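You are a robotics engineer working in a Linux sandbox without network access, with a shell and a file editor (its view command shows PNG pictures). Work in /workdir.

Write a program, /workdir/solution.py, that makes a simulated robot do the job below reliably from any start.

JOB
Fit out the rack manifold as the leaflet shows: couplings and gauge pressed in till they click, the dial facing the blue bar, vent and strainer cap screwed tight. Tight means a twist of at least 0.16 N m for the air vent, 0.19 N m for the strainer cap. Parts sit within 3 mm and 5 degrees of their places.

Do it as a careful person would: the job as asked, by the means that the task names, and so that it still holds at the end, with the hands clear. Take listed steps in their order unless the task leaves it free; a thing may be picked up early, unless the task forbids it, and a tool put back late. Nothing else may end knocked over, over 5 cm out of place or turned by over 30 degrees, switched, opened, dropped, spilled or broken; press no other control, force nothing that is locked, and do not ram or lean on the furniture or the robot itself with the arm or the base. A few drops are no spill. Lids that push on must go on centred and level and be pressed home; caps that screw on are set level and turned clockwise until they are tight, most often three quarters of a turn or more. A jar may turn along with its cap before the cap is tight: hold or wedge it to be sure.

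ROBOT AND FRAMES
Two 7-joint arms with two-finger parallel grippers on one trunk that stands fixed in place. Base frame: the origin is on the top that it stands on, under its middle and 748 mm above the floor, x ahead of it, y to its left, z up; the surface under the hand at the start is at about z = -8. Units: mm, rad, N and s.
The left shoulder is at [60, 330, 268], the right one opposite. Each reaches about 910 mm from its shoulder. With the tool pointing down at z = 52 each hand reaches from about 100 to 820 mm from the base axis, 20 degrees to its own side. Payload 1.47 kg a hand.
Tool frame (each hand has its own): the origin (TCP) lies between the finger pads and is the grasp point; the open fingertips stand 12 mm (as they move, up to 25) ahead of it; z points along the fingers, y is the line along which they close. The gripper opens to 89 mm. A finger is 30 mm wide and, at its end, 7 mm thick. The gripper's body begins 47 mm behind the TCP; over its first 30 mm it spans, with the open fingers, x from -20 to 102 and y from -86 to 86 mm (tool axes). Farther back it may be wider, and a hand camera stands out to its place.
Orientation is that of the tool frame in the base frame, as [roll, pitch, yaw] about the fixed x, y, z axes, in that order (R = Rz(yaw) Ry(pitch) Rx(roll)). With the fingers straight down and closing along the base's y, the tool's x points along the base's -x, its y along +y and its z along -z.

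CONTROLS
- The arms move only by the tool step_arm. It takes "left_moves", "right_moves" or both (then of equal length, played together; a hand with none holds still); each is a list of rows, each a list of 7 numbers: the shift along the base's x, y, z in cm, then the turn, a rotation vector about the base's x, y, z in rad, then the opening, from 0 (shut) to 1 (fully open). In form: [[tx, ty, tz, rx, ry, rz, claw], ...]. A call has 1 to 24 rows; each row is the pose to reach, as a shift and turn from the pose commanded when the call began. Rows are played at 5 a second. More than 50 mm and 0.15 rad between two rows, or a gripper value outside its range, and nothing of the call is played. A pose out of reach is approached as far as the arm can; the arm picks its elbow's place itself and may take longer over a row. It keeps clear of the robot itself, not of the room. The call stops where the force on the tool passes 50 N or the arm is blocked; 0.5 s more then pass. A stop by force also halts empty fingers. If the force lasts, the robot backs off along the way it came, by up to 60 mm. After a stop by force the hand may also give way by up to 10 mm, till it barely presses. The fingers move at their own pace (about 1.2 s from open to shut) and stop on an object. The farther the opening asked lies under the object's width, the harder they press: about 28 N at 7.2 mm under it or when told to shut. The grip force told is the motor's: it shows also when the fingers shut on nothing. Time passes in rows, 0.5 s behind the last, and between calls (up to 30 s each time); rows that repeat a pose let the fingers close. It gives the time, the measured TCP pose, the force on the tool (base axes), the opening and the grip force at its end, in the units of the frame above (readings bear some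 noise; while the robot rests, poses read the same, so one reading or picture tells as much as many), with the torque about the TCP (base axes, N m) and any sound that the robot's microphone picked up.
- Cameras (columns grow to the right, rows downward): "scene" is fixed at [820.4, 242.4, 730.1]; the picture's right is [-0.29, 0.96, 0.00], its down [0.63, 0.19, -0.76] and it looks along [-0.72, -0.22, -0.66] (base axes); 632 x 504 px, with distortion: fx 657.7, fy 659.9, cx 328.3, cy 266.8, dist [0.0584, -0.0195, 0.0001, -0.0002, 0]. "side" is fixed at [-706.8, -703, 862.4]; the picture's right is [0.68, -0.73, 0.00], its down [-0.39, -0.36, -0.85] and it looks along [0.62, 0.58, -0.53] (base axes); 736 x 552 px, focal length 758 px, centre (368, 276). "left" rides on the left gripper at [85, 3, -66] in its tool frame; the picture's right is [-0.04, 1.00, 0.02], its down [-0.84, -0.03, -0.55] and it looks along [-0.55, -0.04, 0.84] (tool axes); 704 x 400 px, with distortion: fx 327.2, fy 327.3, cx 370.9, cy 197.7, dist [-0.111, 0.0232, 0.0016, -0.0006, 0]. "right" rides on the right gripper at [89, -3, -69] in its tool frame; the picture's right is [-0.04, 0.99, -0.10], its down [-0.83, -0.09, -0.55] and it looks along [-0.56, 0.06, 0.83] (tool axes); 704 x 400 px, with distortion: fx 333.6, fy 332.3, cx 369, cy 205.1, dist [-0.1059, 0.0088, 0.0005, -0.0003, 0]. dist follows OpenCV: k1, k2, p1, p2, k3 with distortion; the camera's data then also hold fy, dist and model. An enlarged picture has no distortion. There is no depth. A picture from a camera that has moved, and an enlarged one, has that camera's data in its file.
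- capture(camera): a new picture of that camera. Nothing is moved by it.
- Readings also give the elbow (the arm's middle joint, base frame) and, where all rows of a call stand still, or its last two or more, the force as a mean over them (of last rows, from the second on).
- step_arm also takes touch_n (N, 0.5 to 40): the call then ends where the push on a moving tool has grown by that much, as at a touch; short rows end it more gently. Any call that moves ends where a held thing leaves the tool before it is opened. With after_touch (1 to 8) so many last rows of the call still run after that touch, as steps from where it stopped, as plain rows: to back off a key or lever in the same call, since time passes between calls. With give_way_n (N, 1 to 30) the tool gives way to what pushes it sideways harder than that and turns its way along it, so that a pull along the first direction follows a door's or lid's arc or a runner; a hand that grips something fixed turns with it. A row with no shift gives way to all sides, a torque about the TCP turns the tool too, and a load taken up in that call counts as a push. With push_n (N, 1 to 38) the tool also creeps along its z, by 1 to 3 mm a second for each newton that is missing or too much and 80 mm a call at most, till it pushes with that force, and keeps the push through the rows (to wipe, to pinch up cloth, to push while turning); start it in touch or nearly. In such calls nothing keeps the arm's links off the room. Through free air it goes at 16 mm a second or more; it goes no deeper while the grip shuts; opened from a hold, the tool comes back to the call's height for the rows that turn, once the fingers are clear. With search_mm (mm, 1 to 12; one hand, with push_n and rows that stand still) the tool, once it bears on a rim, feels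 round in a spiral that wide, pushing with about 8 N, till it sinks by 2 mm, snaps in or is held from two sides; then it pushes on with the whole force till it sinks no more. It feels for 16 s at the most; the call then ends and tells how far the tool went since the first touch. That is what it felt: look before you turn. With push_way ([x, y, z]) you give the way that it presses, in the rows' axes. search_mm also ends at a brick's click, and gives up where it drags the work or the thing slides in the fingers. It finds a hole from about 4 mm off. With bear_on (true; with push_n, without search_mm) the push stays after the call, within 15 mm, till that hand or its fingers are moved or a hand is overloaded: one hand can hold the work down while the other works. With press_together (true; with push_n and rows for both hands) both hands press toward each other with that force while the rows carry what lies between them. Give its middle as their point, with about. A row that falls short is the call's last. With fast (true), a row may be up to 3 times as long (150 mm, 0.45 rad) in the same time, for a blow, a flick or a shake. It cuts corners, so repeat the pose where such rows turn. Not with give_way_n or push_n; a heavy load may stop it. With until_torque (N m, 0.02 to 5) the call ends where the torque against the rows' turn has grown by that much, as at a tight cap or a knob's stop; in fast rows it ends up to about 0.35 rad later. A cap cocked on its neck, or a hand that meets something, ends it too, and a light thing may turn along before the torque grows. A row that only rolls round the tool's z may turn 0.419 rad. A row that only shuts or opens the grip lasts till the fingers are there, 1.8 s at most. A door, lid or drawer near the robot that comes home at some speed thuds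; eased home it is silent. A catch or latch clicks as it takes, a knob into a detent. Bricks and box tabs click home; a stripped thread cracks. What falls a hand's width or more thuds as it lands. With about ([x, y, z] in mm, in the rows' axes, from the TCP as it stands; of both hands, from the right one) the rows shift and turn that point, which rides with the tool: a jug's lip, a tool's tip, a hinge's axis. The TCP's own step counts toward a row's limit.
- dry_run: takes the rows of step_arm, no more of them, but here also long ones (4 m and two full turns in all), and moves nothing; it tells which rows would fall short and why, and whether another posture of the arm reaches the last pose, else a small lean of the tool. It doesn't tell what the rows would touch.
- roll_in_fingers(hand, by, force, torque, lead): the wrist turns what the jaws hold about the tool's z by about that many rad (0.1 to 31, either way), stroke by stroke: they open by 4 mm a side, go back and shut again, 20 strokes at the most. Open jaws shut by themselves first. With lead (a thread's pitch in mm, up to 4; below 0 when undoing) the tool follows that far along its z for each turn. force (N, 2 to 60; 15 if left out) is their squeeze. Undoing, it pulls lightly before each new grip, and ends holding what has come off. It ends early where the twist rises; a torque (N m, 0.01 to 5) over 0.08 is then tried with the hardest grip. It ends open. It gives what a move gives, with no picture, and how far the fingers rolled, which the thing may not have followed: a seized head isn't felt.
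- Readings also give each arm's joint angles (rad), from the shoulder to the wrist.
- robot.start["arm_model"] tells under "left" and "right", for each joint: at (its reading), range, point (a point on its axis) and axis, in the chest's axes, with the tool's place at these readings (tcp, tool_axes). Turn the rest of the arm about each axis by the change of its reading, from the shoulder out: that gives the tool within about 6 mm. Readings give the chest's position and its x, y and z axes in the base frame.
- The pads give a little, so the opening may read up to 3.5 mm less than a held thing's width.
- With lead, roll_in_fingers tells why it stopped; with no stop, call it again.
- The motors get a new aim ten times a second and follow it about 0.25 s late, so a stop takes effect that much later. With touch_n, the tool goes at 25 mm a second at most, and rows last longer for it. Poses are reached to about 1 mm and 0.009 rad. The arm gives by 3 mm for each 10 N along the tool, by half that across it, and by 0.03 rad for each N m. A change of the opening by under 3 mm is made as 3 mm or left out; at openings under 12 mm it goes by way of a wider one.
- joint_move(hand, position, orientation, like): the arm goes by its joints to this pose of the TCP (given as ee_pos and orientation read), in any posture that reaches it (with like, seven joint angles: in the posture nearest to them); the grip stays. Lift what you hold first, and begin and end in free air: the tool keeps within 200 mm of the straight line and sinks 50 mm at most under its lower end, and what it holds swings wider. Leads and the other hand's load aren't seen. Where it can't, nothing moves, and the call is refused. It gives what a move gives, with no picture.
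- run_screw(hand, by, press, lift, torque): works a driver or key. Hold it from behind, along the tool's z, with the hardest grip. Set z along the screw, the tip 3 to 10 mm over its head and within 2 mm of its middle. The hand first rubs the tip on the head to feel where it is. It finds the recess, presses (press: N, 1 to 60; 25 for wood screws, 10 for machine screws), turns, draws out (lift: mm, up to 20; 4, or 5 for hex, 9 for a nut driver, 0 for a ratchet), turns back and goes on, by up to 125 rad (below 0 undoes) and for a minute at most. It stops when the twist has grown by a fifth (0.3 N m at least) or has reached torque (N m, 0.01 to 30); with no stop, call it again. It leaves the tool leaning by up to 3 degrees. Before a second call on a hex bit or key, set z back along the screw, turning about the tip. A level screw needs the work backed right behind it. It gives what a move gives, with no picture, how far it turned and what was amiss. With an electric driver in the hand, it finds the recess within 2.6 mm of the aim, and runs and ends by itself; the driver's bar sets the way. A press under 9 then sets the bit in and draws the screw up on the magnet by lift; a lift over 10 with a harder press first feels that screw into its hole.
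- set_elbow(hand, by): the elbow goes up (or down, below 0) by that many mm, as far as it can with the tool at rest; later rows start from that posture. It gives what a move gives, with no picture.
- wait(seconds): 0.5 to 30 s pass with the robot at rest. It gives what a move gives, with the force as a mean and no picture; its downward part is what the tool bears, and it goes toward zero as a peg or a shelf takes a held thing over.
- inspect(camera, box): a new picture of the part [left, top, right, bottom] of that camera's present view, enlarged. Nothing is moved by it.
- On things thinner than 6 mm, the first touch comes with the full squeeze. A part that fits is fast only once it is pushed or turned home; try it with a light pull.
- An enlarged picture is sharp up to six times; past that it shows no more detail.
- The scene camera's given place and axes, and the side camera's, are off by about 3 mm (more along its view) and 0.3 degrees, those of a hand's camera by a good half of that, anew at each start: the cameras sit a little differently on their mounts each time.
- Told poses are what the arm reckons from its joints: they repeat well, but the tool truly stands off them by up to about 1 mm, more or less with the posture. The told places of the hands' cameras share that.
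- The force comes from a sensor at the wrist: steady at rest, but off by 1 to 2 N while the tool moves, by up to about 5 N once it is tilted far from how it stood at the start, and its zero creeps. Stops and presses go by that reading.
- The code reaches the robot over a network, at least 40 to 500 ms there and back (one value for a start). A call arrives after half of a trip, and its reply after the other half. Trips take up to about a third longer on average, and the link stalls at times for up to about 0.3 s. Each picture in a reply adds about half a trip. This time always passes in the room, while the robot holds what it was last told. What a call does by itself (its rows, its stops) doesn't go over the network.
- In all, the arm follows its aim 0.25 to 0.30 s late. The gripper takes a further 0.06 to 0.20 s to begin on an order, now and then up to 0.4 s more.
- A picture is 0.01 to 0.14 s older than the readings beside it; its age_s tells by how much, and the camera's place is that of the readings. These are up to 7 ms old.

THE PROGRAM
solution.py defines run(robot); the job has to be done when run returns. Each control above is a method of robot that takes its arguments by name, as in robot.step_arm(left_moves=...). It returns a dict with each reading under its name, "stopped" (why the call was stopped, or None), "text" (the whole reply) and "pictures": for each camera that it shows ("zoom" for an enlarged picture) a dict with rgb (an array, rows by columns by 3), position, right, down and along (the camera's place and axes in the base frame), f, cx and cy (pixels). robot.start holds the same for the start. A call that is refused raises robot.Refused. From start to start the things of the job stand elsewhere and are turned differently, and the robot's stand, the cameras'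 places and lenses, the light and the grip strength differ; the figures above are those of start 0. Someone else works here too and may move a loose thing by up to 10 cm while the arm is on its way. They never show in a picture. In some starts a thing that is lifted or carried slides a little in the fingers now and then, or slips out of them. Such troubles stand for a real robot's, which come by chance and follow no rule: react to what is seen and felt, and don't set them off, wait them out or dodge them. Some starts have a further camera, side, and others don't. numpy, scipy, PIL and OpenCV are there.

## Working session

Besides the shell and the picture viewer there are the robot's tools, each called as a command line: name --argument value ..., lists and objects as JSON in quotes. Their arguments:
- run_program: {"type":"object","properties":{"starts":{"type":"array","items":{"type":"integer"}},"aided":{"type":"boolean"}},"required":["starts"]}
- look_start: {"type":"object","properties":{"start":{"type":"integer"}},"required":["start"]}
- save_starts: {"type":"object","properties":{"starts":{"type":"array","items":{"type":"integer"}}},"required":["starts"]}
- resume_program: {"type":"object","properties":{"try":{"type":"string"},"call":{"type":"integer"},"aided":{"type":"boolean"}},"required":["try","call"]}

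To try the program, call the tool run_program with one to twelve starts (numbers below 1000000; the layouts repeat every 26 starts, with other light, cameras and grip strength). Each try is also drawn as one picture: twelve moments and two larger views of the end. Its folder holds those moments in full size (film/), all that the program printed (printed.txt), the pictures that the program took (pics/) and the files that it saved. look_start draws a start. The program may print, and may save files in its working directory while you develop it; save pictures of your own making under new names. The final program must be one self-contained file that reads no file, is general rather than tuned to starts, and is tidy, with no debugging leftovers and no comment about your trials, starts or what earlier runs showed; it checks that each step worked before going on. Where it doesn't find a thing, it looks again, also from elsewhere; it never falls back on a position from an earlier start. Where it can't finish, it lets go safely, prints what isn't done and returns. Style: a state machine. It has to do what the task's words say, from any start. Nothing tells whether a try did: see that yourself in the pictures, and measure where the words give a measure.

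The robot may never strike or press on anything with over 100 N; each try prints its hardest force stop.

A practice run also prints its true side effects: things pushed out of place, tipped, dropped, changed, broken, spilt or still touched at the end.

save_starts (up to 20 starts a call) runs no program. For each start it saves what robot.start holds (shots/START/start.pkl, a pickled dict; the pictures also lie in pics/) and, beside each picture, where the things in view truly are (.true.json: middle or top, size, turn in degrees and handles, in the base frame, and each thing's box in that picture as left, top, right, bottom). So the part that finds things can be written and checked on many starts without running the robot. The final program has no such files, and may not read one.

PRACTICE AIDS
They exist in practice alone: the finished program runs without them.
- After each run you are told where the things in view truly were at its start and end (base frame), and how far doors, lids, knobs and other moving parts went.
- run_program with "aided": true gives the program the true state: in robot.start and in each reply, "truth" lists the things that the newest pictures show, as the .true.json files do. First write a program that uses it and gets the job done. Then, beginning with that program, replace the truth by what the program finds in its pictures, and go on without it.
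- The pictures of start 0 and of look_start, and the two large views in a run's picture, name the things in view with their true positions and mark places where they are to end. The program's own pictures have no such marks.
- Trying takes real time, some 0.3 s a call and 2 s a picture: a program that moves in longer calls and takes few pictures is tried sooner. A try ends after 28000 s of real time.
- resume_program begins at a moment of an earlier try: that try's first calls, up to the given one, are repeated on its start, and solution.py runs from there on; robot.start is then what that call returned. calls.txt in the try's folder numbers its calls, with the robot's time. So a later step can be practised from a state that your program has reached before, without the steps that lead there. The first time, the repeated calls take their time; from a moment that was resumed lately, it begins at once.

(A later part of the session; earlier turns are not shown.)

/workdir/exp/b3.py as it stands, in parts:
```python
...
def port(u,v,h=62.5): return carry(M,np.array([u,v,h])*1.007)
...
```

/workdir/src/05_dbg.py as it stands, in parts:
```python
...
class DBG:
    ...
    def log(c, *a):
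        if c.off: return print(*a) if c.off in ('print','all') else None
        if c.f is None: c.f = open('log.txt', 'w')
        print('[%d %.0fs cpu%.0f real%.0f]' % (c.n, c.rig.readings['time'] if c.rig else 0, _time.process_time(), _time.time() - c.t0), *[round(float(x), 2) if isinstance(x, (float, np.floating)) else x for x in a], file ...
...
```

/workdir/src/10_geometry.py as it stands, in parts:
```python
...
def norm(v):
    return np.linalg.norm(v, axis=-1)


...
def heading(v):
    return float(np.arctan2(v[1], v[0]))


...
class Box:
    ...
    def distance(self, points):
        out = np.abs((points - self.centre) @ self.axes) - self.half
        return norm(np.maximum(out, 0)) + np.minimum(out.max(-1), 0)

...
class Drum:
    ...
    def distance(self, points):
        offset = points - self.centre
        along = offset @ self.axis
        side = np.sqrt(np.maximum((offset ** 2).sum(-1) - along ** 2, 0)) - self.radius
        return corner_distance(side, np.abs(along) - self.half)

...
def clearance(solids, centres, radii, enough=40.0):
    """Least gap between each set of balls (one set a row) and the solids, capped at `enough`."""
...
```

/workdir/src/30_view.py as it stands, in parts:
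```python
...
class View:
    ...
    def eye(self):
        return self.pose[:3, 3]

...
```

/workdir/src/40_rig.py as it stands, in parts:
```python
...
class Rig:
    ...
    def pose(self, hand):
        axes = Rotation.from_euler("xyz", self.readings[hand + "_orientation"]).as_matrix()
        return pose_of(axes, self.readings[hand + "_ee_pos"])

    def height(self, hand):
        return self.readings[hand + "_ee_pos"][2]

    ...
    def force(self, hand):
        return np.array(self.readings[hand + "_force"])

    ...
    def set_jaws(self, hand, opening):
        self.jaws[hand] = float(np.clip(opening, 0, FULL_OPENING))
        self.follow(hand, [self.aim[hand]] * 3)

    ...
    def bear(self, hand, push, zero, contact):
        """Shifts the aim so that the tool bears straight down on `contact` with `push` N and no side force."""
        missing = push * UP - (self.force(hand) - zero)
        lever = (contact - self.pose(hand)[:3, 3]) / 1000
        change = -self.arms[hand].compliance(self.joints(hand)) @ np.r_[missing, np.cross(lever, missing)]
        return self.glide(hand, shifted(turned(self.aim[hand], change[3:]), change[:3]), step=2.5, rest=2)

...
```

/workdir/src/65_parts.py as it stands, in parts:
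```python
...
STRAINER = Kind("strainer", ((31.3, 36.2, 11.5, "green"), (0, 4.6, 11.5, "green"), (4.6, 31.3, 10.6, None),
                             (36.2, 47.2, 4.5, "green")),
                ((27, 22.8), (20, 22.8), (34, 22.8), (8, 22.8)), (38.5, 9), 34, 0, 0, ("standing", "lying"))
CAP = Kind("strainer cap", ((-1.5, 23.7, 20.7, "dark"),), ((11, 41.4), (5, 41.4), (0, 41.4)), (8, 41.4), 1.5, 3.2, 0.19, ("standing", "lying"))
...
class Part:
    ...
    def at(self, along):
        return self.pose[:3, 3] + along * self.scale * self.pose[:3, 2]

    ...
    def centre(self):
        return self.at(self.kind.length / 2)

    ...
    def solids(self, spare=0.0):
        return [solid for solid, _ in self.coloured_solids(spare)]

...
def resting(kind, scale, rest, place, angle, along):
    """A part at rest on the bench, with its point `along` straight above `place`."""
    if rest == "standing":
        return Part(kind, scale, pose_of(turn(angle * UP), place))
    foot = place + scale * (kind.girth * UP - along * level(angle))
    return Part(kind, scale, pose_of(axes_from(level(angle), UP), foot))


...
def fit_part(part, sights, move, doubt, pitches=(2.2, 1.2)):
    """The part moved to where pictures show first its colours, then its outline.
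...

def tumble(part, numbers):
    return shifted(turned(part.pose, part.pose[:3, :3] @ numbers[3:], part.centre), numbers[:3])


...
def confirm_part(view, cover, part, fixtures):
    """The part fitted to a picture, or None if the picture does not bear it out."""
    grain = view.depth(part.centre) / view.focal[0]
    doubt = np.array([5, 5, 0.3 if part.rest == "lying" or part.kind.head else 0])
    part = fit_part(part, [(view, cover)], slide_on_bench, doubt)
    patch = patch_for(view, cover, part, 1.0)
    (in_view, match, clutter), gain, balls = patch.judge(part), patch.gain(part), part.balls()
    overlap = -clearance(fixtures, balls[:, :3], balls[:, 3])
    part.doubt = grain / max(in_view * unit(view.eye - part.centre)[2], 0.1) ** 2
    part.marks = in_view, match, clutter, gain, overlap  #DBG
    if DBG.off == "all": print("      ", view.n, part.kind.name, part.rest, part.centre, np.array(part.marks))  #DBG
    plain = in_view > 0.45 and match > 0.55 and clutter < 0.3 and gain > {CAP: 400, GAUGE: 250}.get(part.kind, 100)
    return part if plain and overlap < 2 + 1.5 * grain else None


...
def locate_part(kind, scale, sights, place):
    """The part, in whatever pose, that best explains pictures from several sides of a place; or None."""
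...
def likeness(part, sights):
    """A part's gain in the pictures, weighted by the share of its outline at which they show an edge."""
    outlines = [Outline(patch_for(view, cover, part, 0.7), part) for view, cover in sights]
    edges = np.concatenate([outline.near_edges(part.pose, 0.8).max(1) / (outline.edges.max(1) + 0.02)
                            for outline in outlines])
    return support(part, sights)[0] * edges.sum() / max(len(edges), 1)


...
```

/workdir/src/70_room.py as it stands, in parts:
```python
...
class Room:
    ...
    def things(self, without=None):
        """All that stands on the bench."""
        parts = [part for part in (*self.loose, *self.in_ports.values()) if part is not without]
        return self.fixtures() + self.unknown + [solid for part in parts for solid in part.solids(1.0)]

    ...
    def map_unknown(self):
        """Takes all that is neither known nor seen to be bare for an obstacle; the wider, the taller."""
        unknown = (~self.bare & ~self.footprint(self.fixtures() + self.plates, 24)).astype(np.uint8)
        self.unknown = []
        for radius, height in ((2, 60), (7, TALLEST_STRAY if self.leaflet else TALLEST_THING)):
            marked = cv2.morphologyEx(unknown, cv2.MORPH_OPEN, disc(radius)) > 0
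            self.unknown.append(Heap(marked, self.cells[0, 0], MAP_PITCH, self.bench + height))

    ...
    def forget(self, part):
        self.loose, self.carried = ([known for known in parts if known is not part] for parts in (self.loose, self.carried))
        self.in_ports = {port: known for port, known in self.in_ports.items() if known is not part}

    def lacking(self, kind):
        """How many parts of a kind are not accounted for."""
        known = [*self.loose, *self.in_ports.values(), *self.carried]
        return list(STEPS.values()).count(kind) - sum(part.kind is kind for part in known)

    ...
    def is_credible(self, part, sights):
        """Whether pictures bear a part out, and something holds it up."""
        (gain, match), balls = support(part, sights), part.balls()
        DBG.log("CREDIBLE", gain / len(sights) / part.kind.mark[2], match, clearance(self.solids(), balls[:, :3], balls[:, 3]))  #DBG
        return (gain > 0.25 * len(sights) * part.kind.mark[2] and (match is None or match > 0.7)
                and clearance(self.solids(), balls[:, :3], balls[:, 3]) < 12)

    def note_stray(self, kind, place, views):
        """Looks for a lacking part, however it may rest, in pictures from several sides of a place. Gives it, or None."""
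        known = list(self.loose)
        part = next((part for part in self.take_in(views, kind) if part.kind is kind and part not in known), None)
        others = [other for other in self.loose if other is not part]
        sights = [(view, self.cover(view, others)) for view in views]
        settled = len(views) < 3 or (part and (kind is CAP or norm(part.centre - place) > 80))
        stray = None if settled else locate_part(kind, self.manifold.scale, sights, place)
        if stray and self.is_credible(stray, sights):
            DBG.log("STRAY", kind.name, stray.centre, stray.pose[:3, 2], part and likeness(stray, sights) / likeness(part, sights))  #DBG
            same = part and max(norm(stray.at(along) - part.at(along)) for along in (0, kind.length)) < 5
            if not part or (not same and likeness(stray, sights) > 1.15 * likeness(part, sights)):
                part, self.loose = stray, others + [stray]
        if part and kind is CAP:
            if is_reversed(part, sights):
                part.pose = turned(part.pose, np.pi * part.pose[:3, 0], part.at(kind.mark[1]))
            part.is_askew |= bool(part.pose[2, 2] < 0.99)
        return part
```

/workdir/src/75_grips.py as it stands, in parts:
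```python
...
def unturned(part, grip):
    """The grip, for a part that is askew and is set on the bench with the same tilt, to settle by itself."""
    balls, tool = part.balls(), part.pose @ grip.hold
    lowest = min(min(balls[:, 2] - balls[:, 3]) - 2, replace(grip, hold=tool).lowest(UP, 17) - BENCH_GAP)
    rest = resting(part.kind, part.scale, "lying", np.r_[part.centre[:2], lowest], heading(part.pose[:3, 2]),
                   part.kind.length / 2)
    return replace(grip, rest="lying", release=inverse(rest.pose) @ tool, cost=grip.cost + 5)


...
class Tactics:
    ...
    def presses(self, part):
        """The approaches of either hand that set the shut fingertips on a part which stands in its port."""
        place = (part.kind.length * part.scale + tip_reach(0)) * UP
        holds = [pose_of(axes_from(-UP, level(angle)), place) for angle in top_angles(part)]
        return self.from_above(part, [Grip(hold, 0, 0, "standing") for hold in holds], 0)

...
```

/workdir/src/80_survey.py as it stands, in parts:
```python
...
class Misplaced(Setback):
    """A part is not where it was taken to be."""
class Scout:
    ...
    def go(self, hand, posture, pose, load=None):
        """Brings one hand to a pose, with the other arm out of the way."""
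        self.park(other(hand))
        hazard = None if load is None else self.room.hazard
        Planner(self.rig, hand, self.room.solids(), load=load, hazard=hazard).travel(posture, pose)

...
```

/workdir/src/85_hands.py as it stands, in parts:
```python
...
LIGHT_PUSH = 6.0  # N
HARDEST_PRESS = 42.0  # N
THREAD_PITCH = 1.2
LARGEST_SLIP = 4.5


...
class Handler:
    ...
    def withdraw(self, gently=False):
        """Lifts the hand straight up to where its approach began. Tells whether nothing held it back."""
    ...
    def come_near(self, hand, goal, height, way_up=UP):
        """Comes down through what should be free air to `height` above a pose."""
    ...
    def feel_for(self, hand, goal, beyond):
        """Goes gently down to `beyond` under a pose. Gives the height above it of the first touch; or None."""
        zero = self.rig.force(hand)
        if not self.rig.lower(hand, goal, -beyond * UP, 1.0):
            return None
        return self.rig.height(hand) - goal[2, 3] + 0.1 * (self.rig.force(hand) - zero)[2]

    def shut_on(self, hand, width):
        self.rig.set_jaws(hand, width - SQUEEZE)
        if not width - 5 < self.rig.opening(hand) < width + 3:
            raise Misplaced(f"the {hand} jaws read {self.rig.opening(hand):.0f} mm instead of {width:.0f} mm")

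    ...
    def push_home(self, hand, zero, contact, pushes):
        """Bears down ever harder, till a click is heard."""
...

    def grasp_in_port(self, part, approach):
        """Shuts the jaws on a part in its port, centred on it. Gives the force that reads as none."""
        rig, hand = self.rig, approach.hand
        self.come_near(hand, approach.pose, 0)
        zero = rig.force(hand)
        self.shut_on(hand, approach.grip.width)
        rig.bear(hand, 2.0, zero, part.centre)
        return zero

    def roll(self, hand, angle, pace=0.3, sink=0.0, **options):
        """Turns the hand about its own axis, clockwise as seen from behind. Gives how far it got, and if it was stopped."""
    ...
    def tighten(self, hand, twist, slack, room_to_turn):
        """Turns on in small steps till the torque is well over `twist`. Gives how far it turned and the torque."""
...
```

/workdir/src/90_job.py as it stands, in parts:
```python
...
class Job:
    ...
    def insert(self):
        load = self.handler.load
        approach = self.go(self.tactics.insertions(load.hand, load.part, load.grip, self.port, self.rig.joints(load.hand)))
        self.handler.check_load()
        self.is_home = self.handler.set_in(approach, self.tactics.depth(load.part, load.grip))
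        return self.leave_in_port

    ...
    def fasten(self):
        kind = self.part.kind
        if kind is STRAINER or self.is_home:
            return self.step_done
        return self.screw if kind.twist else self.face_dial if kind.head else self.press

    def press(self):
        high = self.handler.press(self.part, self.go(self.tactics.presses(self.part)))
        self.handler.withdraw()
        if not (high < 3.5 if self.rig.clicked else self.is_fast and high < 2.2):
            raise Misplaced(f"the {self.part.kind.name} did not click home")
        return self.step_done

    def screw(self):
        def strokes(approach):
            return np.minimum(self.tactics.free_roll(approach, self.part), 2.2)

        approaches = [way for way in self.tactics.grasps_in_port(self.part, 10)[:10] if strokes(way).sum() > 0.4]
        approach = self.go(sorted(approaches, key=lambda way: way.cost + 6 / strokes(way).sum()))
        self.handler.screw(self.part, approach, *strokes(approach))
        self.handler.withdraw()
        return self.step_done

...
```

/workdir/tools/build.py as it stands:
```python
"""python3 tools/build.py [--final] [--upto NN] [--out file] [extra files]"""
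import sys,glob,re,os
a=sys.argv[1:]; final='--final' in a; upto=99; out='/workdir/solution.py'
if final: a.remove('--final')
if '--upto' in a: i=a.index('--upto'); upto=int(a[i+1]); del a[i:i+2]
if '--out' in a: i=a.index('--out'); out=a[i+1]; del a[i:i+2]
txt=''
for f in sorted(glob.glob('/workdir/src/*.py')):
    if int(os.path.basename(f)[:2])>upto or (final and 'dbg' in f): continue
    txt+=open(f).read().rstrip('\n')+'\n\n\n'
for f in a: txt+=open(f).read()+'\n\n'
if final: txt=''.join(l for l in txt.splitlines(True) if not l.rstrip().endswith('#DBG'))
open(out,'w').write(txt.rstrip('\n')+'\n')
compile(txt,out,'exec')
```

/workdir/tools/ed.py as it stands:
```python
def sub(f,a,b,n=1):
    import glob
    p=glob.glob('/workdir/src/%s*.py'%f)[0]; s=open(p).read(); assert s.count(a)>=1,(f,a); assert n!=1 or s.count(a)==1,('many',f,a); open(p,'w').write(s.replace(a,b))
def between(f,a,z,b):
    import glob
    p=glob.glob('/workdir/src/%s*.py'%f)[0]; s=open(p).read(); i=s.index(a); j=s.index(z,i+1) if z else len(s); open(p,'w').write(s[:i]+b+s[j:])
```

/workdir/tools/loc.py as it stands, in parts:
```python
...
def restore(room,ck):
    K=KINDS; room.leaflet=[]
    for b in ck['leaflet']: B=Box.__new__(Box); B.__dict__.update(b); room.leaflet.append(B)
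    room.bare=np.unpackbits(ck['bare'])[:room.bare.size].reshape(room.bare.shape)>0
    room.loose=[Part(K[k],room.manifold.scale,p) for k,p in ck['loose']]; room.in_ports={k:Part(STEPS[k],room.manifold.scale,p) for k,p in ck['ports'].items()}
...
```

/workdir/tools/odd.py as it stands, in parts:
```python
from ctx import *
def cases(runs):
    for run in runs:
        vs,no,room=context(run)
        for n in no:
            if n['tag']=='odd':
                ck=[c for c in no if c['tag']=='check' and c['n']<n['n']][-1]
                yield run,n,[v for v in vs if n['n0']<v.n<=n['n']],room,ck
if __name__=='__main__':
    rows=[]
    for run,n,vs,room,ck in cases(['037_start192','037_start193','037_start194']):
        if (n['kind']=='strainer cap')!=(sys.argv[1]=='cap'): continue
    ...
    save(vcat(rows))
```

```bash
cd /workdir && cat > tools/res.sh <<'E'
for d in runs/$1*; do echo == $d; grep -h 'RESULT\|SETBACK' $d/log.txt | grep -v 'Setback dropped' | sed -E 's/ cpu[0-9]+ real[0-9]+//; s/RESULT //; s/true-model //; s/strainer cap/cap/; s/ coupling//; s/ yaw.*//; s/ [0-9]+s\]/]/; s/ +/ /g' | cut -c1-100; done
E
sh tools/res.sh 039
```

```text
== runs/039_start195
[43] ---- flip
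[43] askew 180 cap [0.9 0.1 3. ] tilt 0
[43] plan 6.94 lying [-0.57 0. 0.82]
[66] before release 90 cap [-0.3 -7.9 0.1] tilt 90
[69] after release cap [-0.3 -7.9 0.1] tilt 90
[87] examined standing cap [-0.4 -0.9 9.4] tilt 90
[87] ---- flip
[87] askew 180 cap [-0.4 -0.9 11. ] tilt 90
[87] plan 6.67 lying [-0.07 -0.06 1. ]
[99] before release 180 cap [-1.1 -0. 11. ] tilt 90
[102] after release cap [-1.1 -0. 11. ] tilt 90
[120] examined askew cap [-2.1 0.3 11. ] tilt 90
[120] askew 180 cap [-2.1 0.3 11. ] tilt 90
[120] plan 6.67 lying [-0.07 -0.06 1. ]
[126] SETBACK Misplaced the left jaws read 47 mm instead of 43 mm
[144] examined askew cap [-2. 0.2 11. ] tilt 90
[144] askew 180 cap [-2. 0.2 11. ] tilt 90
[144] plan 6.71 lying [-0.01 -0.08 1. ]
[151] SETBACK Misplaced the left jaws read 31 mm instead of 43 mm
[170] examined askew cap [-2. 0.1 11. ] tilt 90
[170] askew 180 cap [-2. 0.1 11. ] tilt 90
[170] plan 6.63 lying [0.03 0.01 1. ]
[176] SETBACK Misplaced the left jaws read 47 mm instead of 43 mm
[194] examined askew cap [-1. -0.2 11. ] tilt 90
[194] askew 180 cap [-1. -0.2 11. ] tilt 90
[194] plan 6.61 lying [ 0.04 -0.09 1. ]
[200] SETBACK Misplaced the left jaws read 31 mm instead of 43 mm
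[218] examined askew cap [-1. 0.2 11. ] tilt 90
[218] askew 180 cap [-1. 0.2 11. ] tilt 90
[218] GIVEN UP 6
[218] ---- drop blue
[261] examined lying blue [0.2 0. 1.4] tilt 90
== runs/039_start197
[44] ---- flip
[44] askew 180 cap [-1.1 0.4 1.7] tilt 0
[44] plan 7.11 lying [-0.04 -0.03 1. ]
[63] before release 180 cap [-1.5 -0.2 1.3] tilt 1
[66] after release cap [-1.5 -0.2 1.3] tilt 0
[87] examined askew cap [-0.6 0.2 1.7] tilt 0
[87] askew 180 cap [-0.6 0.2 1.7] tilt 0
[87] plan 6.43 lying [0. 0.57 0.82]
[93] SETBACK Misplaced the right hand met something on its way down
[114] examined askew cap [-0.8 0.6 1.7] tilt 0
[114] askew 180 cap [-0.8 0.6 1.7] tilt 0
[114] plan 6.44 lying [ 0.41 -0.41 0.82]
[127] before release 90 cap [ 0.1 0.1 -1. ] tilt 90
[130] after release cap [ 0.1 0.1 -1. ] tilt 90
[149] examined askew cap [ 1.3 -1.5 -1.5] tilt 90
[149] askew 90 cap [ 1.3 -1.5 -1.5] tilt 90
[149] plan 1.94 standing [-0.78 0. -0.62]
[168] before release 20 cap [-0.1 2.6 -2.7] tilt 165
[171] after release cap [-0.1 4.6 -7.7] tilt 180
[191] examined standing cap [ 0.9 -0.1 0. ] tilt 180
[191] ---- flip
[191] askew 180 cap [ 0.9 -0.1 1.7] tilt 180
[191] plan 6.42 lying [0.41 0.41 0.82]
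[204] before release 90 cap [ 1.4 -2.6 -2.2] tilt 91
[207] after release cap [ 2.4 -2.6 -2.2] tilt 90
[221] examined askew cap [ 0.4 -1.3 -0.5] tilt 90
[221] askew 90 cap [ 0.4 -1.3 -0.5] tilt 90
[221] plan 1.94 standing [-0.78 0. -0.62]
[240] before release 21 cap [ 0. -0.1 -3.5] tilt 21
[243] after release cap [-1. 0.9 -9.5] tilt 0
[259] examined standing cap [-0.5 0.5 0. ] tilt 0
[259] ---- flip
[259] askew 180 cap [-0.5 0.5 1.7] tilt 0
[259] plan 6.48 lying [-0.22 -0.53 0.82]
[272] before release 91 cap [-0. 0.3 -1.9] tilt 89
[275] after release cap [ 4. 0.3 -1.9] tilt 90
[294] examined askew cap [ 0.3 -1.2 -0.5] tilt 90
[294] askew 90 cap [ 0.3 -1.2 -0.5] tilt 90
[294] plan 1.93 standing [-0.78 0. -0.62]
[313] before release 21 cap [-0.2 -0.2 -2. ] tilt 159
[316] after release cap [ 0.8 -1.2 -8. ] tilt 180
[332] examined standing cap [0.2 0.1 0. ] tilt 180
[332] ---- flip
[332] askew 180 cap [0.2 0.1 1.7] tilt 180
[332] plan 6.46 lying [-0.22 -0.53 0.82]
[344] before release 90 cap [-0.1 -0.5 -1.9] tilt 91
[347] after release cap [-2.1 0.5 -2.9] tilt 90
[367] examined askew cap [-0.1 0.3 -1.5] tilt 90
[367] askew 90 cap [-0.1 0.3 -1.5] tilt 90
[367] plan 1.81 standing [-0.78 0. -0.62]
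[379] before release 21 cap [ 0.8 -1.7 -3.9] tilt 20
[382] after release cap [ 0.8 -1.7 -9.9] tilt 0
[396] examined standing cap [0.9 0.1 0. ] tilt 0
```

```bash
cd /workdir && python3 - <<'E'
import sys; sys.path.insert(0,'tools')
from ed import *
between('70','        settled = len(views) < 3','        if part and kind is CAP:','''        if len(views) > 2 and not (part and norm(part.centre - place) > 80):
            stray = locate_part(kind, self.manifold.scale, sights, place)
            if stray and self.is_credible(stray, sights):
                part = self.plain_rest(stray, sights) or stray
                self.loose = others + [part]
''')
sub('70','''    def note_stray(''','''    def plain_rest(self, stray, sights):
        """The part at a plain rest on the bench, if that fits the pictures about as well as a stray pose; else None."""
        kind, place = stray.kind, np.r_[stray.centre[:2], self.bench]
        fits = [fit_part(resting(kind, stray.scale, rest, place, heading(stray.pose[:3, axis]), kind.length / 2),
                         sights, slide_on_bench, np.array([5, 5, 0.3])) for rest, axis in (("lying", 2), ("standing", 0))]
        part = max(fits, key=lambda fit: likeness(fit, sights))
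        balls = stray.balls()
        if kind is CAP:
            is_plain = clearance(self.things() + self.plates, balls[:, :3], balls[:, 3]) > 10
        else:
            is_plain = np.min([solid.distance(balls[:, :3]) + balls[:, 3] for solid in part.solids()], 0).max() < 5
        DBG.log("STRAY", kind.name, stray.centre, stray.pose[:3, 2], is_plain, np.array([likeness(f, sights) for f in fits]) / likeness(stray, sights), np.min([solid.distance(balls[:, :3]) + balls[:, 3] for solid in part.solids()], 0).max())  #DBG
        return part if is_plain or 1.2 * likeness(part, sights) > likeness(stray, sights) else None

    def note_stray(''')
sub('70','''                part = self.plain_rest(stray, sights) or stray
                self.loose = others + [part]
''','''                self.forget(part)
                part = self.plain_rest(stray, sights) or stray
                self.loose.append(part)
''')
sub('75','cost=grip.cost + 5)','cost=grip.cost + 10)')
E
python3 tools/build.py
cat > tools/stray2.py <<'E'
from loc import *
def old(no,n): return [c for c in no if c['tag']=='check' and c['n']<n['n']][-1]
for run,n,vs,room,ck in cases([r.split('/')[-1] for a in sys.argv[2:] for r in sorted(glob.glob('/workdir/runs/'+a+'*'))]):
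    if (n['kind']=='strainer cap')!=(sys.argv[1]=='cap'): continue
    restore(room,ck); t=n['truth']; K=KN[t['name']]; c=np.array(t['centre']); T=[x for v in vs for x in v.truth]; L=[]; DBG.log=lambda *a:L.append(a); DBG.off='quiet'
    room.loose=[p for p in room.loose if (p.kind is not K or any(norm(p.centre-x['centre'])<8 for x in T)) and norm(p.centre-c)>15]; room.map_unknown(); room.carried=[]
    room.carried=[Part(k,1,np.eye(4)) for k in KINDS if k is not K for _ in range(room.lacking(k))]
    p=room.note_stray(K,n.get('place',np.r_[c[:2]+[20,-15],room.bench]),vs); s=[l for l in L if l[0]=='STRAY']
    print(run[:3],run[-3:],n['n'],K.name[:5],t['tilt'],*((p.rest,int(np.degrees(np.arccos(np.clip(p.pose[2,2],-1,1)))),'%.1f'%norm(p.centre-c)) if p else ['NONE',[l[1:] for l in L if l[0]=='CREDIBLE']]),*((int(s[0][4]),s[0][5],round(s[0][6])) if s else ()),flush=True)
E
export OMP_NUM_THREADS=1 OPENBLAS_NUM_THREADS=1; python3 tools/stray2.py cap 037 038 > /tmp/a.txt 2>&1 & timeout 570 python3 tools/stray2.py cap 039 > /tmp/b.txt 2>&1; wait; cat /tmp/a.txt /tmp/b.txt
```

```text
037 192 282 strai 180 askew 179 2.8 1 [0.4  1.12] 1
037 192 312 strai 90 askew 90 1.6 1 [0.94 0.46] 2
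037 192 462 strai 90 askew 90 1.4 1 [0.87 0.47] 3
037 192 494 strai 0 standing 0 1.3 1 [0.38 0.92] 4
037 193 89 strai 90 askew 90 0.6 1 [0.93 0.47] 1
037 193 142 strai 90 askew 90 0.7 1 [0.88 0.46] 1
037 193 281 strai 90 askew 90 0.8 1 [0.82 0.47] 2
037 194 110 strai 0 standing 0 0.6 1 [0.27 0.74] 1
037 194 244 strai 178 askew 177 3.1 0 [0.15 0.18] 46
038 195 153 strai 126 askew 51 2.6 0 [0.39 0.43] 18
038 195 304 strai 126 NONE []
038 196 67 strai 0 standing 0 1.0 1 [0.36 1.02] 8
038 196 205 strai 90 askew 90 2.0 0 [0.92 0.54] 3
038 197 85 strai 0 standing 0 0.5 1 [0.31 0.79] 3
038 197 149 strai 0 askew 8 4.4 0 [0.3  0.66] 5
038 197 298 strai 0 askew 10 3.3 0 [0.3  0.82] 4
038 197 481 strai 180 askew 179 1.7 1 [0.38 0.89] 2
038 197 551 strai 90 askew 90 1.3 1 [0.87 0.48] 3
039 195 87 strai 90 askew 90 0.2 1 [0.78 0.61] 2
039 195 120 strai 90 askew 90 1.1 1 [0.89 0.68] 2
039 195 144 strai 90 askew 90 1.4 1 [0.82 0.64] 3
039 195 170 strai 90 askew 90 1.3 1 [0.84 0.63] 2
039 195 194 strai 90 askew 90 0.7 1 [0.86 0.66] 2
039 195 218 strai 90 askew 90 0.6 1 [0.85 0.62] 3
039 197 87 strai 0 standing 0 0.1 1 [0.26 0.76] 4
039 197 114 strai 0 standing 0 0.2 1 [0.3  0.79] 3
039 197 149 strai 90 askew 90 1.7 1 [0.76 0.51] 4
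039 197 191 strai 180 askew 179 1.7 1 [0.33 0.86] 3
039 197 221 strai 90 askew 90 1.1 1 [0.89 0.45] 2
039 197 259 strai 0 standing 0 0.4 1 [0.34 0.93] 10
039 197 294 strai 90 askew 90 0.9 1 [0.84 0.49] 3
039 197 332 strai 180 askew 180 1.7 1 [0.35 0.91] 2
039 197 367 strai 90 askew 90 1.6 1 [0.79 0.52] 3
039 197 396 strai 0 standing 0 0.8 1 [0.26 0.79] 3
```

```bash
cd /workdir && python3 - <<'E'
import sys; sys.path.insert(0,'tools')
from ed import *
between('70','        fits = [fit_part(resting','    def note_stray','''        guesses = [resting(kind, stray.scale, rest, place, heading(stray.pose[:3, axis]), kind.length / 2)
                   for rest, axis in (("lying", 2), ("standing", 0))]
        part = max((fit_on_bench(guess, sights) for guess in guesses), key=lambda fit: likeness(fit, sights))
        cosine = part.pose[:3, 2] @ stray.pose[:3, 2]
        aligned = abs(cosine) > 0.9 if kind is CAP else cosine > 0.985
        DBG.log("STRAY", kind.name, stray.centre, stray.pose[:3, 2], aligned, np.round([likeness(part, sights) / likeness(stray, sights)], 2), norm(part.centre - stray.centre))  #DBG
        same = aligned and norm(part.centre - stray.centre) < 1 + 0.3 * kind.girth
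        return part if same or 1.2 * likeness(part, sights) > likeness(stray, sights) else None

''')
sub('65','''    doubt = np.array([5, 5, 0.3 if part.rest == "lying" or part.kind.head else 0])
    part = fit_part(part, [(view, cover)], slide_on_bench, doubt)
''','''    part = fit_on_bench(part, [(view, cover)])
''')
sub('65','''def tumble(part''','''def fit_on_bench(part, sights):
    doubt = np.array([5, 5, 0.3 if part.rest == "lying" or part.kind.head else 0])
    return fit_part(part, sights, slide_on_bench, doubt)


def tumble(part''')
E
python3 tools/build.py
export OMP_NUM_THREADS=1 OPENBLAS_NUM_THREADS=1; (python3 tools/stray2.py x 037 038_start195;  python3 tools/stray2.py cap 038) > /tmp/a.txt 2>&1 & timeout 570 python3 tools/stray2.py x 038_start196 038_start197 > /tmp/b.txt 2>&1; wait; cat /tmp/a.txt /tmp/b.txt | grep -v ' 90 lying 90 [01]\.'
```

```text
037 192 65 strai 63 askew 62 0.7 0 [0.33] 11
037 192 161 red c 108 askew 111 1.4 0 [0.09] 37
037 192 233 gauge 72 askew 68 2.4 0 [0.47] 11
037 193 225 gauge 44 askew 44 1.8 0 [0.67] 23
037 194 80 blue  180 askew 179 1.0 0 [-0.42] 17
037 194 191 gauge 72 askew 69 1.2 0 [0.5] 9
037 194 457 air v 90 askew 92 1.8 0 [-0.03] 55
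037 194 525 red c 106 askew 110 0.7 0 [0.76] 8
038 195 82 blue  90 lying 90 2.1 1 [0.95] 2
038 195 187 blue  90 askew 92 3.4 1 [0.46] 14
038 195 382 gauge 180 NONE []
038 195 153 strai 126 askew 51 2.6 0 [0.44] 11
038 195 304 strai 126 NONE []
038 196 67 strai 0 standing 0 1.1 0 [1.02] 1
038 196 205 strai 90 askew 90 2.0 1 [0.92] 3
038 197 85 strai 0 standing 0 0.6 1 [0.78] 4
038 197 149 strai 0 standing 0 1.7 1 [0.68] 6
038 197 298 strai 0 standing 0 1.1 1 [0.83] 5
038 197 481 strai 180 askew 180 1.8 1 [0.9] 3
038 197 551 strai 90 askew 90 1.3 1 [0.87] 3
038 196 474 gauge 72 askew 69 1.4 0 [0.38] 9
038 196 586 blue  121 askew 123 1.2 0 [0.51] 12
038 197 226 strai 41 NONE [(np.float64(-0.014674747025464249), None, np.float64(-23.819344620419088))]
038 197 244 strai 41 askew 39 1.6 0 [0.56] 8
038 197 368 gauge 72 askew 70 1.5 0 [0.52] 9
038 197 412 gauge 72 askew 70 2.2 0 [0.32] 8
```

```bash
cd /workdir && for d in runs/03[56]*; do echo $d $(grep -h 'SCREWED' $d/log.txt | sed -E 's/.*SCREWED//' | tr '\n' ' ') $(grep -h 'SET strainer d' $d/log.txt | sed -E 's/.*SET//' | cut -c1-40| tr '\n' ' ') $(grep -h 'PRESS' $d/log.txt | sed -E 's/.*\] PRESS//; s/coupling//' | tr '\n' ' '); done
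```

```text
runs/035_start182 16.97 24.11 strainer depth 34.65 short -0.78 [-0.11 blue high -0.71 ED 1.46 gauge high 1.83 ED 1.62
runs/035_start183 22.32 26.78 strainer depth 34.87 short -0.27 [-0.73 red high -0.41 ED 1.25 red high -1.25 ED 1.45 blue high -0.64 ED 1.25 blue high -0.34 ED 1.15 gauge high 3.07 ED 2.77 gauge high 1.75 ED 2.77 gauge high 1.83 ED 2.87 gauge high 1.9 ED 2.87 gauge high 1.9 ED 2.87 gauge high 1.96 ED 2.97 gauge high 1.9 ED 2.87 gauge high 1.82 ED 2.77 gauge high 1.97 ED 2.97 gauge high 2.01 ED 2.97 gauge high 1.66 ED 2.67 gauge high 1.91 ED 2.87 gauge high 1.79 ED 2.77 gauge high 1.9 ED 2.87 gauge high 1.99 ED 2.97 gauge high 1.94 ED 2.87 gauge high 1.79 ED 2.77 gauge high 2.07 ED 3.07 gauge high 1.85 ED 2.87 gauge high 1.81 ED 2.77 gauge high 1.94 ED 2.87 gauge high 1.67 ED 2.67 gauge high 1.77 ED 2.77
runs/035_start184 18.75 21.64 strainer depth 34.75 short 0.67 [ 0.13 red high 0.66 ED 0.89 red high 0.33 ED 0.89 blue high 0.18 ED 0.99 gauge high 1.7 ED 1.28
runs/035_start185 22.77 28.01 strainer depth 34.89 short 0.82 [ 0.19 red high -1.22 ED 0.97 gauge high 1.6 ED 1.47
runs/036_start186 22.65 28.52 strainer depth 35.47 short 35.27 [ 0.39 red high -2.03 ED -1.11 gauge high -0.76 ED -1.0
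runs/036_start187 18.13 24.04 strainer depth 35.79 short 35.39 [-0.29 red high 0.7 ED 2.01 red high 0.85 ED 1.81 red high 0.63 ED 1.61 blue high 0.89 ED 1.81 blue high 0.62 ED 1.51 gauge high 2.19 ED 1.7
runs/036_start188 20.03 20.49 strainer depth 35.21 short 34.57 [-0.1 red high -0.6 ED 0.24 blue high -0.56 ED 0.74 gauge high -0.67 ED -0.78
runs/036_start189 15.68 28.01 strainer depth 34.75 short -0.2 [ 0.55 red high -0.25 ED 0.77 gauge high 0.69 ED 0.26
runs/036_start190 22.63 23.54 strainer depth 36.89 short 0.08 [-0.04 red high -1.22 ED 0.79 red high -0.76 ED 0.39 red high -0.44 ED 0.69 blue high 1.0 ED 0.69 gauge high 0.93 ED 0.74
runs/036_start191 19.14 20.69 strainer depth 35.43 short -0.11 [ 0.44 red high 0.73 ED 0.68 red high -0.57 ED 0.38 blue high -0.27 ED 0.68 blue high -0.05 ED 0.58 gauge high 0.82 ED 0.51
```

```bash
cd /workdir && python3 - <<'E'
import sys; sys.path.insert(0,'tools')
from ed import *
between('85','    def screw(self',None,'''    def regrip(self, approach, angle):
        """Opens the jaws, turns the hand and shuts them again. Gives how far it turned and the torque that reads as none."""
        self.rig.set_jaws(approach.hand, approach.opening)
        gone, slack = self.roll(approach.hand, angle, 0.4)[0], self.rig.torque(approach.hand)[2]
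        self.shut_on(approach.hand, approach.grip.width)
        return gone, slack

    def screw(self, part, approach, ahead, back):
        """Screws a part in, by strokes that keep within the given angles, till it takes its twist.

        One that gets tight too soon sits cocked, and is undone again.
        """
        rig, hand, kind = self.rig, approach.hand, part.kind
        lead = THREAD_PITCH / (2 * np.pi)
        slack = rig.torque(hand)[2]
        zero = self.grasp_in_port(part, approach)
        angle = total = torque = 0.0
        while torque < 1.2 * kind.twist:
            if total * lead > 2 * kind.travel:
                raise Misplaced(f"the {kind.name} turns without getting tight")
            if ahead - angle < min(0.8, (ahead + back) / 2):
                gone, slack = self.regrip(approach, -back - angle)
                angle += gone
            if norm(rig.force(hand) - zero) > LIGHT_PUSH:
                rig.bear(hand, 2.0, zero, part.centre)
            stroke = ahead - angle
            gone, stopped = self.roll(hand, stroke, 0.2, stroke * lead, until_torque=0.6 * kind.twist)
            DBG.log("STROKE", gone, total + gone, rig.force(hand) - zero, rig.torque(hand)[2] - slack)  #DBG
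            more, torque = self.tighten(hand, kind.twist, slack, stroke - gone) if stopped else (0, 0)
            angle, total = angle + gone + more, total + max(gone + more, 0.3)
        DBG.log("SCREWED", total, torque)  #DBG
        if total * lead < LEAST_THREAD * kind.travel:
            while total > -np.pi:
                angle += self.regrip(approach, ahead - angle)[0]
                gone = self.roll(hand, -back - angle, 0.2, (-back - angle) * lead)[0]
                angle, total = angle + gone, total + min(gone, -0.3)
            raise Misplaced(f"the {kind.name} got tight too soon")
        rig.set_jaws(hand, approach.opening)
''')
sub('85','THREAD_PITCH = 1.2\n','THREAD_PITCH = 1.2\nLEAST_THREAD = 0.4  # the share of its thread that a part has to run down before it gets tight\n')
between('85','    def press(self','    def grasp_in_port','''    def touch_top(self, part, approach):
        """Sets the shut fingertips on a part in its port. Gives the force that reads as none."""
        self.come_near(approach.hand, approach.pose, part.kind.entry + 2)
        zero = self.rig.force(approach.hand)
        high = self.feel_for(approach.hand, approach.pose, part.kind.travel * part.scale + 4)
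        DBG.log("PRESS", part.kind.name, "high", high)  #DBG
        if high is None or high > 0.75 * part.kind.entry:
            raise Misplaced(f"the {part.kind.name} does not stand in its port")
        return zero

    def seat(self, part, approach):
        """Pushes a part lightly down its port. Gives how far its top is then above home."""
        zero = self.touch_top(part, approach)
        for _ in range(8):
            self.rig.bear(approach.hand, LIGHT_PUSH, zero, part.at(part.kind.length))
            if (self.rig.force(approach.hand) - zero)[2] > LIGHT_PUSH - 1.5:
                break
        DBG.log("SEATED", self.rig.height(approach.hand) - approach.pose[2, 3])  #DBG
        return self.rig.height(approach.hand) - approach.pose[2, 3]

    def press(self, part, approach):
        """Presses a part down with the shut fingers till it clicks. Gives how far its top is then above home."""
        zero = self.touch_top(part, approach)
        pushes = *np.arange(10, HARDEST_PRESS, 4), *[HARDEST_PRESS] * 3
        self.push_home(approach.hand, zero, part.at(part.kind.length), pushes)
        high = self.rig.height(approach.hand) - approach.pose[2, 3] + part.kind.travel * part.scale
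        DBG.log("PRESSED", high)  #DBG
        return high

''')
sub('90','''        if kind is STRAINER or self.is_home:
            return self.step_done
        return self.screw if kind.twist else self.face_dial if kind.head else self.press
''','''        if self.is_home:
            return self.step_done
        return self.screw if kind.twist else self.face_dial if kind.head else self.press if kind.travel else self.seat

    def seat(self):
        high = self.handler.seat(self.part, self.go(self.tactics.presses(self.part)))
        self.handler.withdraw()
        if high > 3:
            raise Misplaced(f"the {self.part.kind.name} stands {high:.0f} mm too high")
        return self.step_done
''')
E
python3 tools/build.py; cat tools/sum.sh
```

```text
# sum.sh RUNPREFIX : setbacks etc. of each try
for d in /workdir/runs/$1*; do echo "== $(basename $d) $(tail -1 $d/log.txt | cut -d']' -f1) refused $(grep -c '\] refused' $d/log.txt)"; grep -h 'SETBACK\|UNSEEN' $d/log.txt | sed 's/ cpu[0-9]* real[0-9]*//' | cut -c1-130 | head -${2:-10}; done
```

run_program --starts '[218,219,220]'

```text
start 218: the program ran to its end; ended at 1258 s after 577 calls; force stops 0; side effects: none; picture: runs/040_start218/film.png
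truly, at the start (base frame, mm): mesh strainer middle [351.0, -606.0, 18.0], turned -55.0 degrees; blue port coupling middle [436.0, -111.0, 5.0], turned 139.0 degrees; blue port coupling middle [434.0, 218.0, 5.0], turned -38.0 degrees; blue port coupling middle [164.0, 185.0, 5.0], turned 82.0 degrees; red port coupling middle [219.0, -166.0, 5.0], turned -113.0 degrees; red port coupling middle [259.0, 249.0, 5.0], turned -107.0 degrees; red port coupling middle [130.0, 71.0, 5.0], turned 179.0 degrees; strainer cap middle [444.0, -179.0, 6.0], turned -79.0 degrees; air vent middle [277.0, -602.0, 7.0], turned -35.0 degrees; push-in gauge middle [444.0, -439.0, 4.0], turned -171.0 degrees; manifold leaflet middle [610.0, -110.0, 133.0], turned -87.0 degrees
truly, at the end (base frame, mm): mesh strainer middle [296.0, -211.0, 68.0], turned 22.0 degrees; blue port coupling middle [289.0, -139.0, 75.0], turned 164.0 degrees; blue port coupling middle [285.0, -86.0, 74.0], turned 94.0 degrees; blue port coupling middle [280.0, -33.0, 74.0], turned -151.0 degrees; red port coupling middle [349.0, -80.0, 74.0], turned -153.0 degrees; red port coupling middle [353.0, -134.0, 74.0], turned 155.0 degrees; red port coupling middle [344.0, -28.0, 74.0], turned -127.0 degrees; strainer cap middle [295.0, -211.0, 87.0], turned -11.0 degrees; air vent middle [302.0, -284.0, 76.0], turned -35.0 degrees; push-in gauge middle [363.0, -245.0, 86.0], turned -85.0 degrees

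start 219: the program ran to its end; ended at 1424 s after 689 calls; force stops 0; side effects: none; picture: runs/040_start219/film.png
truly, at the start (base frame, mm): mesh strainer middle [198.0, -432.0, 24.0], turned 139.0 degrees; blue port coupling middle [290.0, -80.0, 27.0], turned 110.0 degrees; blue port coupling middle [44.0, 88.0, 11.0], turned 30.0 degrees; blue port coupling middle [404.0, -36.0, 11.0], turned -135.0 degrees; red port coupling middle [142.0, 91.0, 11.0], turned -85.0 degrees; red port coupling middle [122.0, -220.0, 11.0], turned -6.0 degrees; red port coupling middle [447.0, 92.0, 11.0], turned -146.0 degrees; strainer cap middle [83.0, -547.0, 12.0], turned 15.0 degrees; air vent middle [419.0, -349.0, 13.0], turned 34.0 degrees; push-in gauge middle [338.0, -423.0, 39.0], turned 5.0 degrees; manifold leaflet middle [572.0, -234.0, 127.0], turned -85.0 degrees; thread tape roll middle [592.0, 151.0, 7.0], turned -84.0 degrees; parts carton middle [582.0, 281.0, 44.0], turned -60.0 degrees
truly, at the end (base frame, mm): blue port coupling middle [261.0, -159.0, 79.0], turned 111.0 degrees; blue port coupling middle [263.0, -211.0, 78.0], turned 144.0 degrees; blue port coupling middle [259.0, -107.0, 80.0], turned 178.0 degrees; red port coupling middle [323.0, -157.0, 78.0], turned -47.0 degrees; red port coupling middle [325.0, -209.0, 78.0], turned 85.0 degrees; red port coupling middle [322.0, -105.0, 78.0], turned 76.0 degrees; strainer cap middle [265.0, -282.0, 91.0], turned -54.0 degrees; air vent middle [267.0, -352.0, 80.0], turned -145.0 degrees; push-in gauge middle [329.0, -318.0, 90.0], turned -88.0 degrees

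start 220: the program ran to its end; ended at 1314 s after 656 calls; force stops 0; side effects: mf vent on the floor; picture: runs/040_start220/film.png
truly, at the start (base frame, mm): mesh strainer middle [452.0, -82.0, 17.0], turned 33.0 degrees; blue port coupling middle [92.0, 31.0, 4.0], turned -110.0 degrees; blue port coupling middle [186.0, -189.0, 4.0], turned -49.0 degrees; blue port coupling middle [194.0, -80.0, 4.0], turned 80.0 degrees; red port coupling middle [129.0, -115.0, 4.0], turned -92.0 degrees; red port coupling middle [253.0, 15.0, 4.0], turned 35.0 degrees; red port coupling middle [191.0, 278.0, 4.0], turned -123.0 degrees; strainer cap middle [509.0, -307.0, 5.0], turned -121.0 degrees; air vent middle [349.0, -496.0, 6.0], turned -158.0 degrees; push-in gauge middle [182.0, -279.0, 4.0], turned 30.0 degrees; manifold leaflet middle [637.0, -101.0, 129.0], turned -85.0 degrees; thread tape roll middle [596.0, 249.0, 1.0], turned -120.0 degrees
truly, at the end (base frame, mm): mesh strainer middle [308.0, -220.0, 66.0], turned 16.0 degrees; blue port coupling middle [299.0, -150.0, 72.0], turned -60.0 degrees; blue port coupling middle [294.0, -100.0, 71.0], turned -174.0 degrees; blue port coupling middle [288.0, -49.0, 71.0], turned -152.0 degrees; red port coupling middle [349.0, -42.0, 71.0], turned 141.0 degrees; red port coupling middle [355.0, -93.0, 71.0], turned -53.0 degrees; red port coupling middle [361.0, -143.0, 72.0], turned -62.0 degrees; strainer cap middle [308.0, -220.0, 83.0], turned -7.0 degrees; air vent middle [-396.0, 83.0, -733.0], turned 60.0 degrees; push-in gauge middle [374.0, -250.0, 83.0], turned -84.0 degrees
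Not done: vent (no hand can get at the air vent)
```

```bash
cd /workdir && sh tools/sum.sh 040 8; grep -h 'SEATED\|SCREWED' runs/040*/log.txt | cut -d']' -f2 | tr '\n' ' '; grep -n 'STATE' runs/040_start220/log.txt | grep vent | head -12
```

```text
== 040_start218 [575 1258s cpu140 real969 refused 2
[96 214s] UNSEEN
[96 214s] SETBACK Misplaced the red coupling is not where it was
[143 310s] SETBACK Misplaced the left jaws read 12 mm instead of 23 mm
== 040_start219 [689 1424s cpu175 real1115 refused 0
[166 328s] SETBACK Misplaced the left jaws read 44 mm instead of 56 mm
[276 542s] UNSEEN
[387 748s] SETBACK Setback the strainer sits 6 mm off in the fingers
[511 1028s] SETBACK Setback the right arm was stopped on its way
[558 1137s] SETBACK Setback the air vent sits 18 mm off in the fingers
== 040_start220 [655 1314s cpu214 real1052 refused 1
[316 597s] SETBACK Misplaced the strainer does not stand in its port
[348 663s] SETBACK Misplaced the strainer does not stand in its port
[380 727s] SETBACK Misplaced the strainer does not stand in its port
[482 961s] SETBACK Setback the air vent has slipped
[583 1147s] SETBACK Setback no hand can get at the air vent
[583 1147s] SETBACK Setback no hand can get at the air vent
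[583 1147s] SETBACK Setback no hand can get at the air vent
[583 1147s] SETBACK Setback no hand can get at the air vent
 SEATED -1.12  SCREWED 17.36 0.31  SCREWED 24.63 0.26  SEATED -0.15  SCREWED 21.66 0.31  SCREWED 22.67 0.24  SEATED -2.38  SCREWED 17.3 0.34 672:[462 916s cpu105 real712] STATE pick vent
685:[472 934s cpu105 real721] STATE insert vent
700:[482 961s cpu106 real739] STATE recover vent
703:[484 964s cpu106 real741] STATE find vent
777:[583 1147s cpu152 real883] STATE choose vent
794:[583 1147s cpu157 real888] STATE recover vent
795:[583 1147s cpu157 real888] STATE choose vent
812:[583 1147s cpu165 real896] STATE recover vent
813:[583 1147s cpu165 real896] STATE choose vent
830:[583 1147s cpu170 real902] STATE recover vent
831:[583 1147s cpu170 real902] STATE choose vent
848:[583 1147s cpu177 real908] STATE recover vent
```

```bash
cd /workdir && sed -n '671,704p' runs/040_start220/log.txt | sed -E 's/ cpu[0-9]+ real[0-9]+//; s/ +/ /g; s/ T \[[^]]*\]//' | cut -c1-210; sed -n '704,777p' runs/040_start220/log.txt | grep -v '  \. ' | cut -c1-160; grep 'PRESS\|manifold' runs/040_start220/log.txt | cut -d']' -f2- | cut -c1-150
```

```text
[462 916s] PLAN air vent [ 349.81 -495.32 8.3 ] lying left vent cost 5.8 z [-0.69 0.15 -0.71] x [ 0.69 -0.15 -0.71] open 43.67
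[462 916s] STATE pick vent
[463 918s] . step_ l [308.5, -219.7, 158.3] F [0.3, -0.4, -0.4] w 43.2 0.0 q [ 1.21 0.52 -0.07 1.54 0.04 1.09 0.76] 
[464 920s] . joint l [337.0, -476.9, 100.0] F [0.0, -0.5, -0.7] w 43.2 0.1 q [ 1.06 1.26 0.46 0.8 -1.16 0.5 0.63] 
[465 920s] TRUE air vent [ 347.82 -494.8 8.3 ]
[466 922s] . step_ l [334.9, -476.9, 100.0] F [0.3, -0.3, -0.5] w 43.2 0.2 q [ 1.06 1.25 0.45 0.81 -1.17 0.5 0.64] 
[467 925s] . step_ l {'touch_n': 3.0} [335.8, -475.8, 44.3] F [0.3, -0.3, -0.7] w 43.2 0.0 q [ 1.09 1.38 0.4 0.73 -1.19 0.43 0.69] 
[468 927s] . step_ l {'touch_n': 3.0} [335.6, -476.7, 32.3] F [0.5, -0.4, -0.3] w 43.2 0.1 q [ 1.1 1.42 0.39 0.68 -1.18 0.43 0.68] 
[469 929s] . step_ l {'touch_n': 3.0} [335.1, -477.1, 24.9] F [0.3, -0.4, 0.6] w 43.2 0.1 q [ 1.11 1.45 0.4 0.64 -1.17 0.44 0.65] 
[469 929s] BENCH error None
[470 931s] . step_ l {'touch_n': 3.0} [335.4, -476.5, 29.8] F [0.2, -0.3, -0.7] w 43.2 0.1 q [ 1.11 1.42 0.4 0.67 -1.18 0.44 0.66] 
[471 932s] . step_ l [335.3, -476.5, 29.7] F [0.4, -0.3, -0.6] w 26.2 27.9 q [ 1.11 1.43 0.39 0.67 -1.18 0.44 0.67] 
[471 932s] TAKE miss [-0.41 0.09 0.22] width 26.2 26.67
[472 934s] . step_ l [334.7, -476.1, 98.7] F [0.2, -0.3, -1.8] w 26.2 28.2 q [ 1.08 1.25 0.42 0.82 -1.14 0.5 0.64] 
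[472 934s] STATE insert vent
[473 937s] . joint l [314.0, -338.1, 153.1] F [0.3, -0.4, -1.4] w 26.2 28.1 q [ 0.89 0.63 0.39 1.65 -1.02 0.42 -1.12] 
[474 938s] . joint l [295.7, -278.3, 170.6] F [0.4, -0.2, -1.4] w 26.2 27.4 q [ 1.11 0.43 0.23 1.84 -1.24 0.66 -1.4 ] 
[475 938s] HELD slip -0.7 match 0.56 air vent [ 315.38 -288.93 149.07]
[476 942s] . step_ l {'touch_n': 3.0} [295.9, -277.9, 124.0] F [0.3, -0.3, -1.3] w 26.2 28.3 q [ 1.13 0.51 0.2 1.84 -1.35 0.63 -1.27] 
[477 943s] . step_ l {'touch_n': 3.0} [296.5, -278.3, 111.3] F [0.2, -0.2, -1.4] w 26.2 28.1 q [ 1.14 0.54 0.19 1.83 -1.39 0.62 -1.23] 
[478 943s] HELD slip -0.7 match 0.58 air vent [ 316.18 -289.06 89.84]
[479 946s] . step_ l {'touch_n': 3.0} [296.4, -278.0, 104.3] F [0.2, -0.5, 0.2] w 26.2 27.8 q [ 1.15 0.55 0.18 1.84 -1.42 0.62 -1.2 ] stopped in row 11 (left hand): the force on the tool changed by as much as w
[479 946s] SET air vent depth 3.38 short 3.8 [0.28 0.09 3.64]
[480 958s] . step_ l {'search_mm': 4, 'push_n': 8, 'push_way': [0, 0, -1]} [294.7, -281.4, 101.2] F [0.5, -0.2, -0.6] w 14.4 0.1 q [ 1.14 0.56 0.19 1.83 -1.42 0.61 -1.21] stopped in row 4 (left hand): the held 
[481 959s] . step_ l [294.7, -280.1, 97.6] F [0.3, -0.3, -0.5] w 14.4 0.1 q [ 1.14 0.57 0.19 1.83 -1.41 0.61 -1.22] 
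[481 959s] SINK -3.06 [ 0.1 -0.1 0.9] [-1.42 -2.01]
[482 961s] . step_ l [294.8, -278.8, 93.2] F [0.4, -0.2, -0.5] w 14.4 0.1 q [ 1.14 0.57 0.19 1.83 -1.41 0.61 -1.22] {'heard': 'thud, thud'}
[482 961s] SINK -7.46 [0.2 0. 0.9] [-1.32 -0.71]
[482 961s] SETBACK Setback the air vent has slipped
[482 961s] STATE recover vent
[483 962s] . step_ l [294.8, -278.8, 93.2] F [0.4, -0.1, -0.5] w 36.5 0.1 q [ 1.14 0.57 0.19 1.83 -1.41 0.61 -1.22] {'heard': 'thud, thud'}
[484 964s] . step_ l [294.1, -278.1, 171.3] F [0.3, -0.3, -0.6] w 36.5 0.1 q [ 1.09 0.43 0.25 1.84 -1.23 0.66 -1.43] 
[484 964s] STATE find vent
[485 967s] . joint l [309.2, -251.4, 183.5] F [0.1, -0.5, -0.5] w 36.5 0.1 q [ 0.98 0.33 0.16 1.94 0.58 0.44 -0.96] 
[557 1090s cpu134 real834] CREDIBLE -0.11 0.42 -54.79
[583 1147s cpu151 real881] CREDIBLE 0.31 0.7 -25.22
[583 1147s cpu152 real882] STRAY air vent [649.65 376.28  33.23] [ 0.34 -0.94 -0.08] False [0.99] 21.68
[583 1147s cpu152 real883] STATE choose vent
 manifold [ 331.09 -147.25   -1.66  -83.51  102.63] {'left': array([ 0., -0.,  0.]), 'right': array([0.3 , 0.98, 0.36]), 'scene': array([ 0.1 , -0.59,
 manifold [ 330.48 -146.73   -5.14  -83.47  102.56] {'left': array([-0.54,  2.03,  0.18]), 'right': array([0.94, 1.69, 3.41]), 'scene': array([ 0.17, 
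 PRESS red coupling high -1.47
 PRESSED -1.9
 PRESS strainer high None
 PRESS strainer high None
 PRESS strainer high None
 PRESS strainer high -2.32
 PRESS gauge high -2.5
 PRESSED -2.58
```

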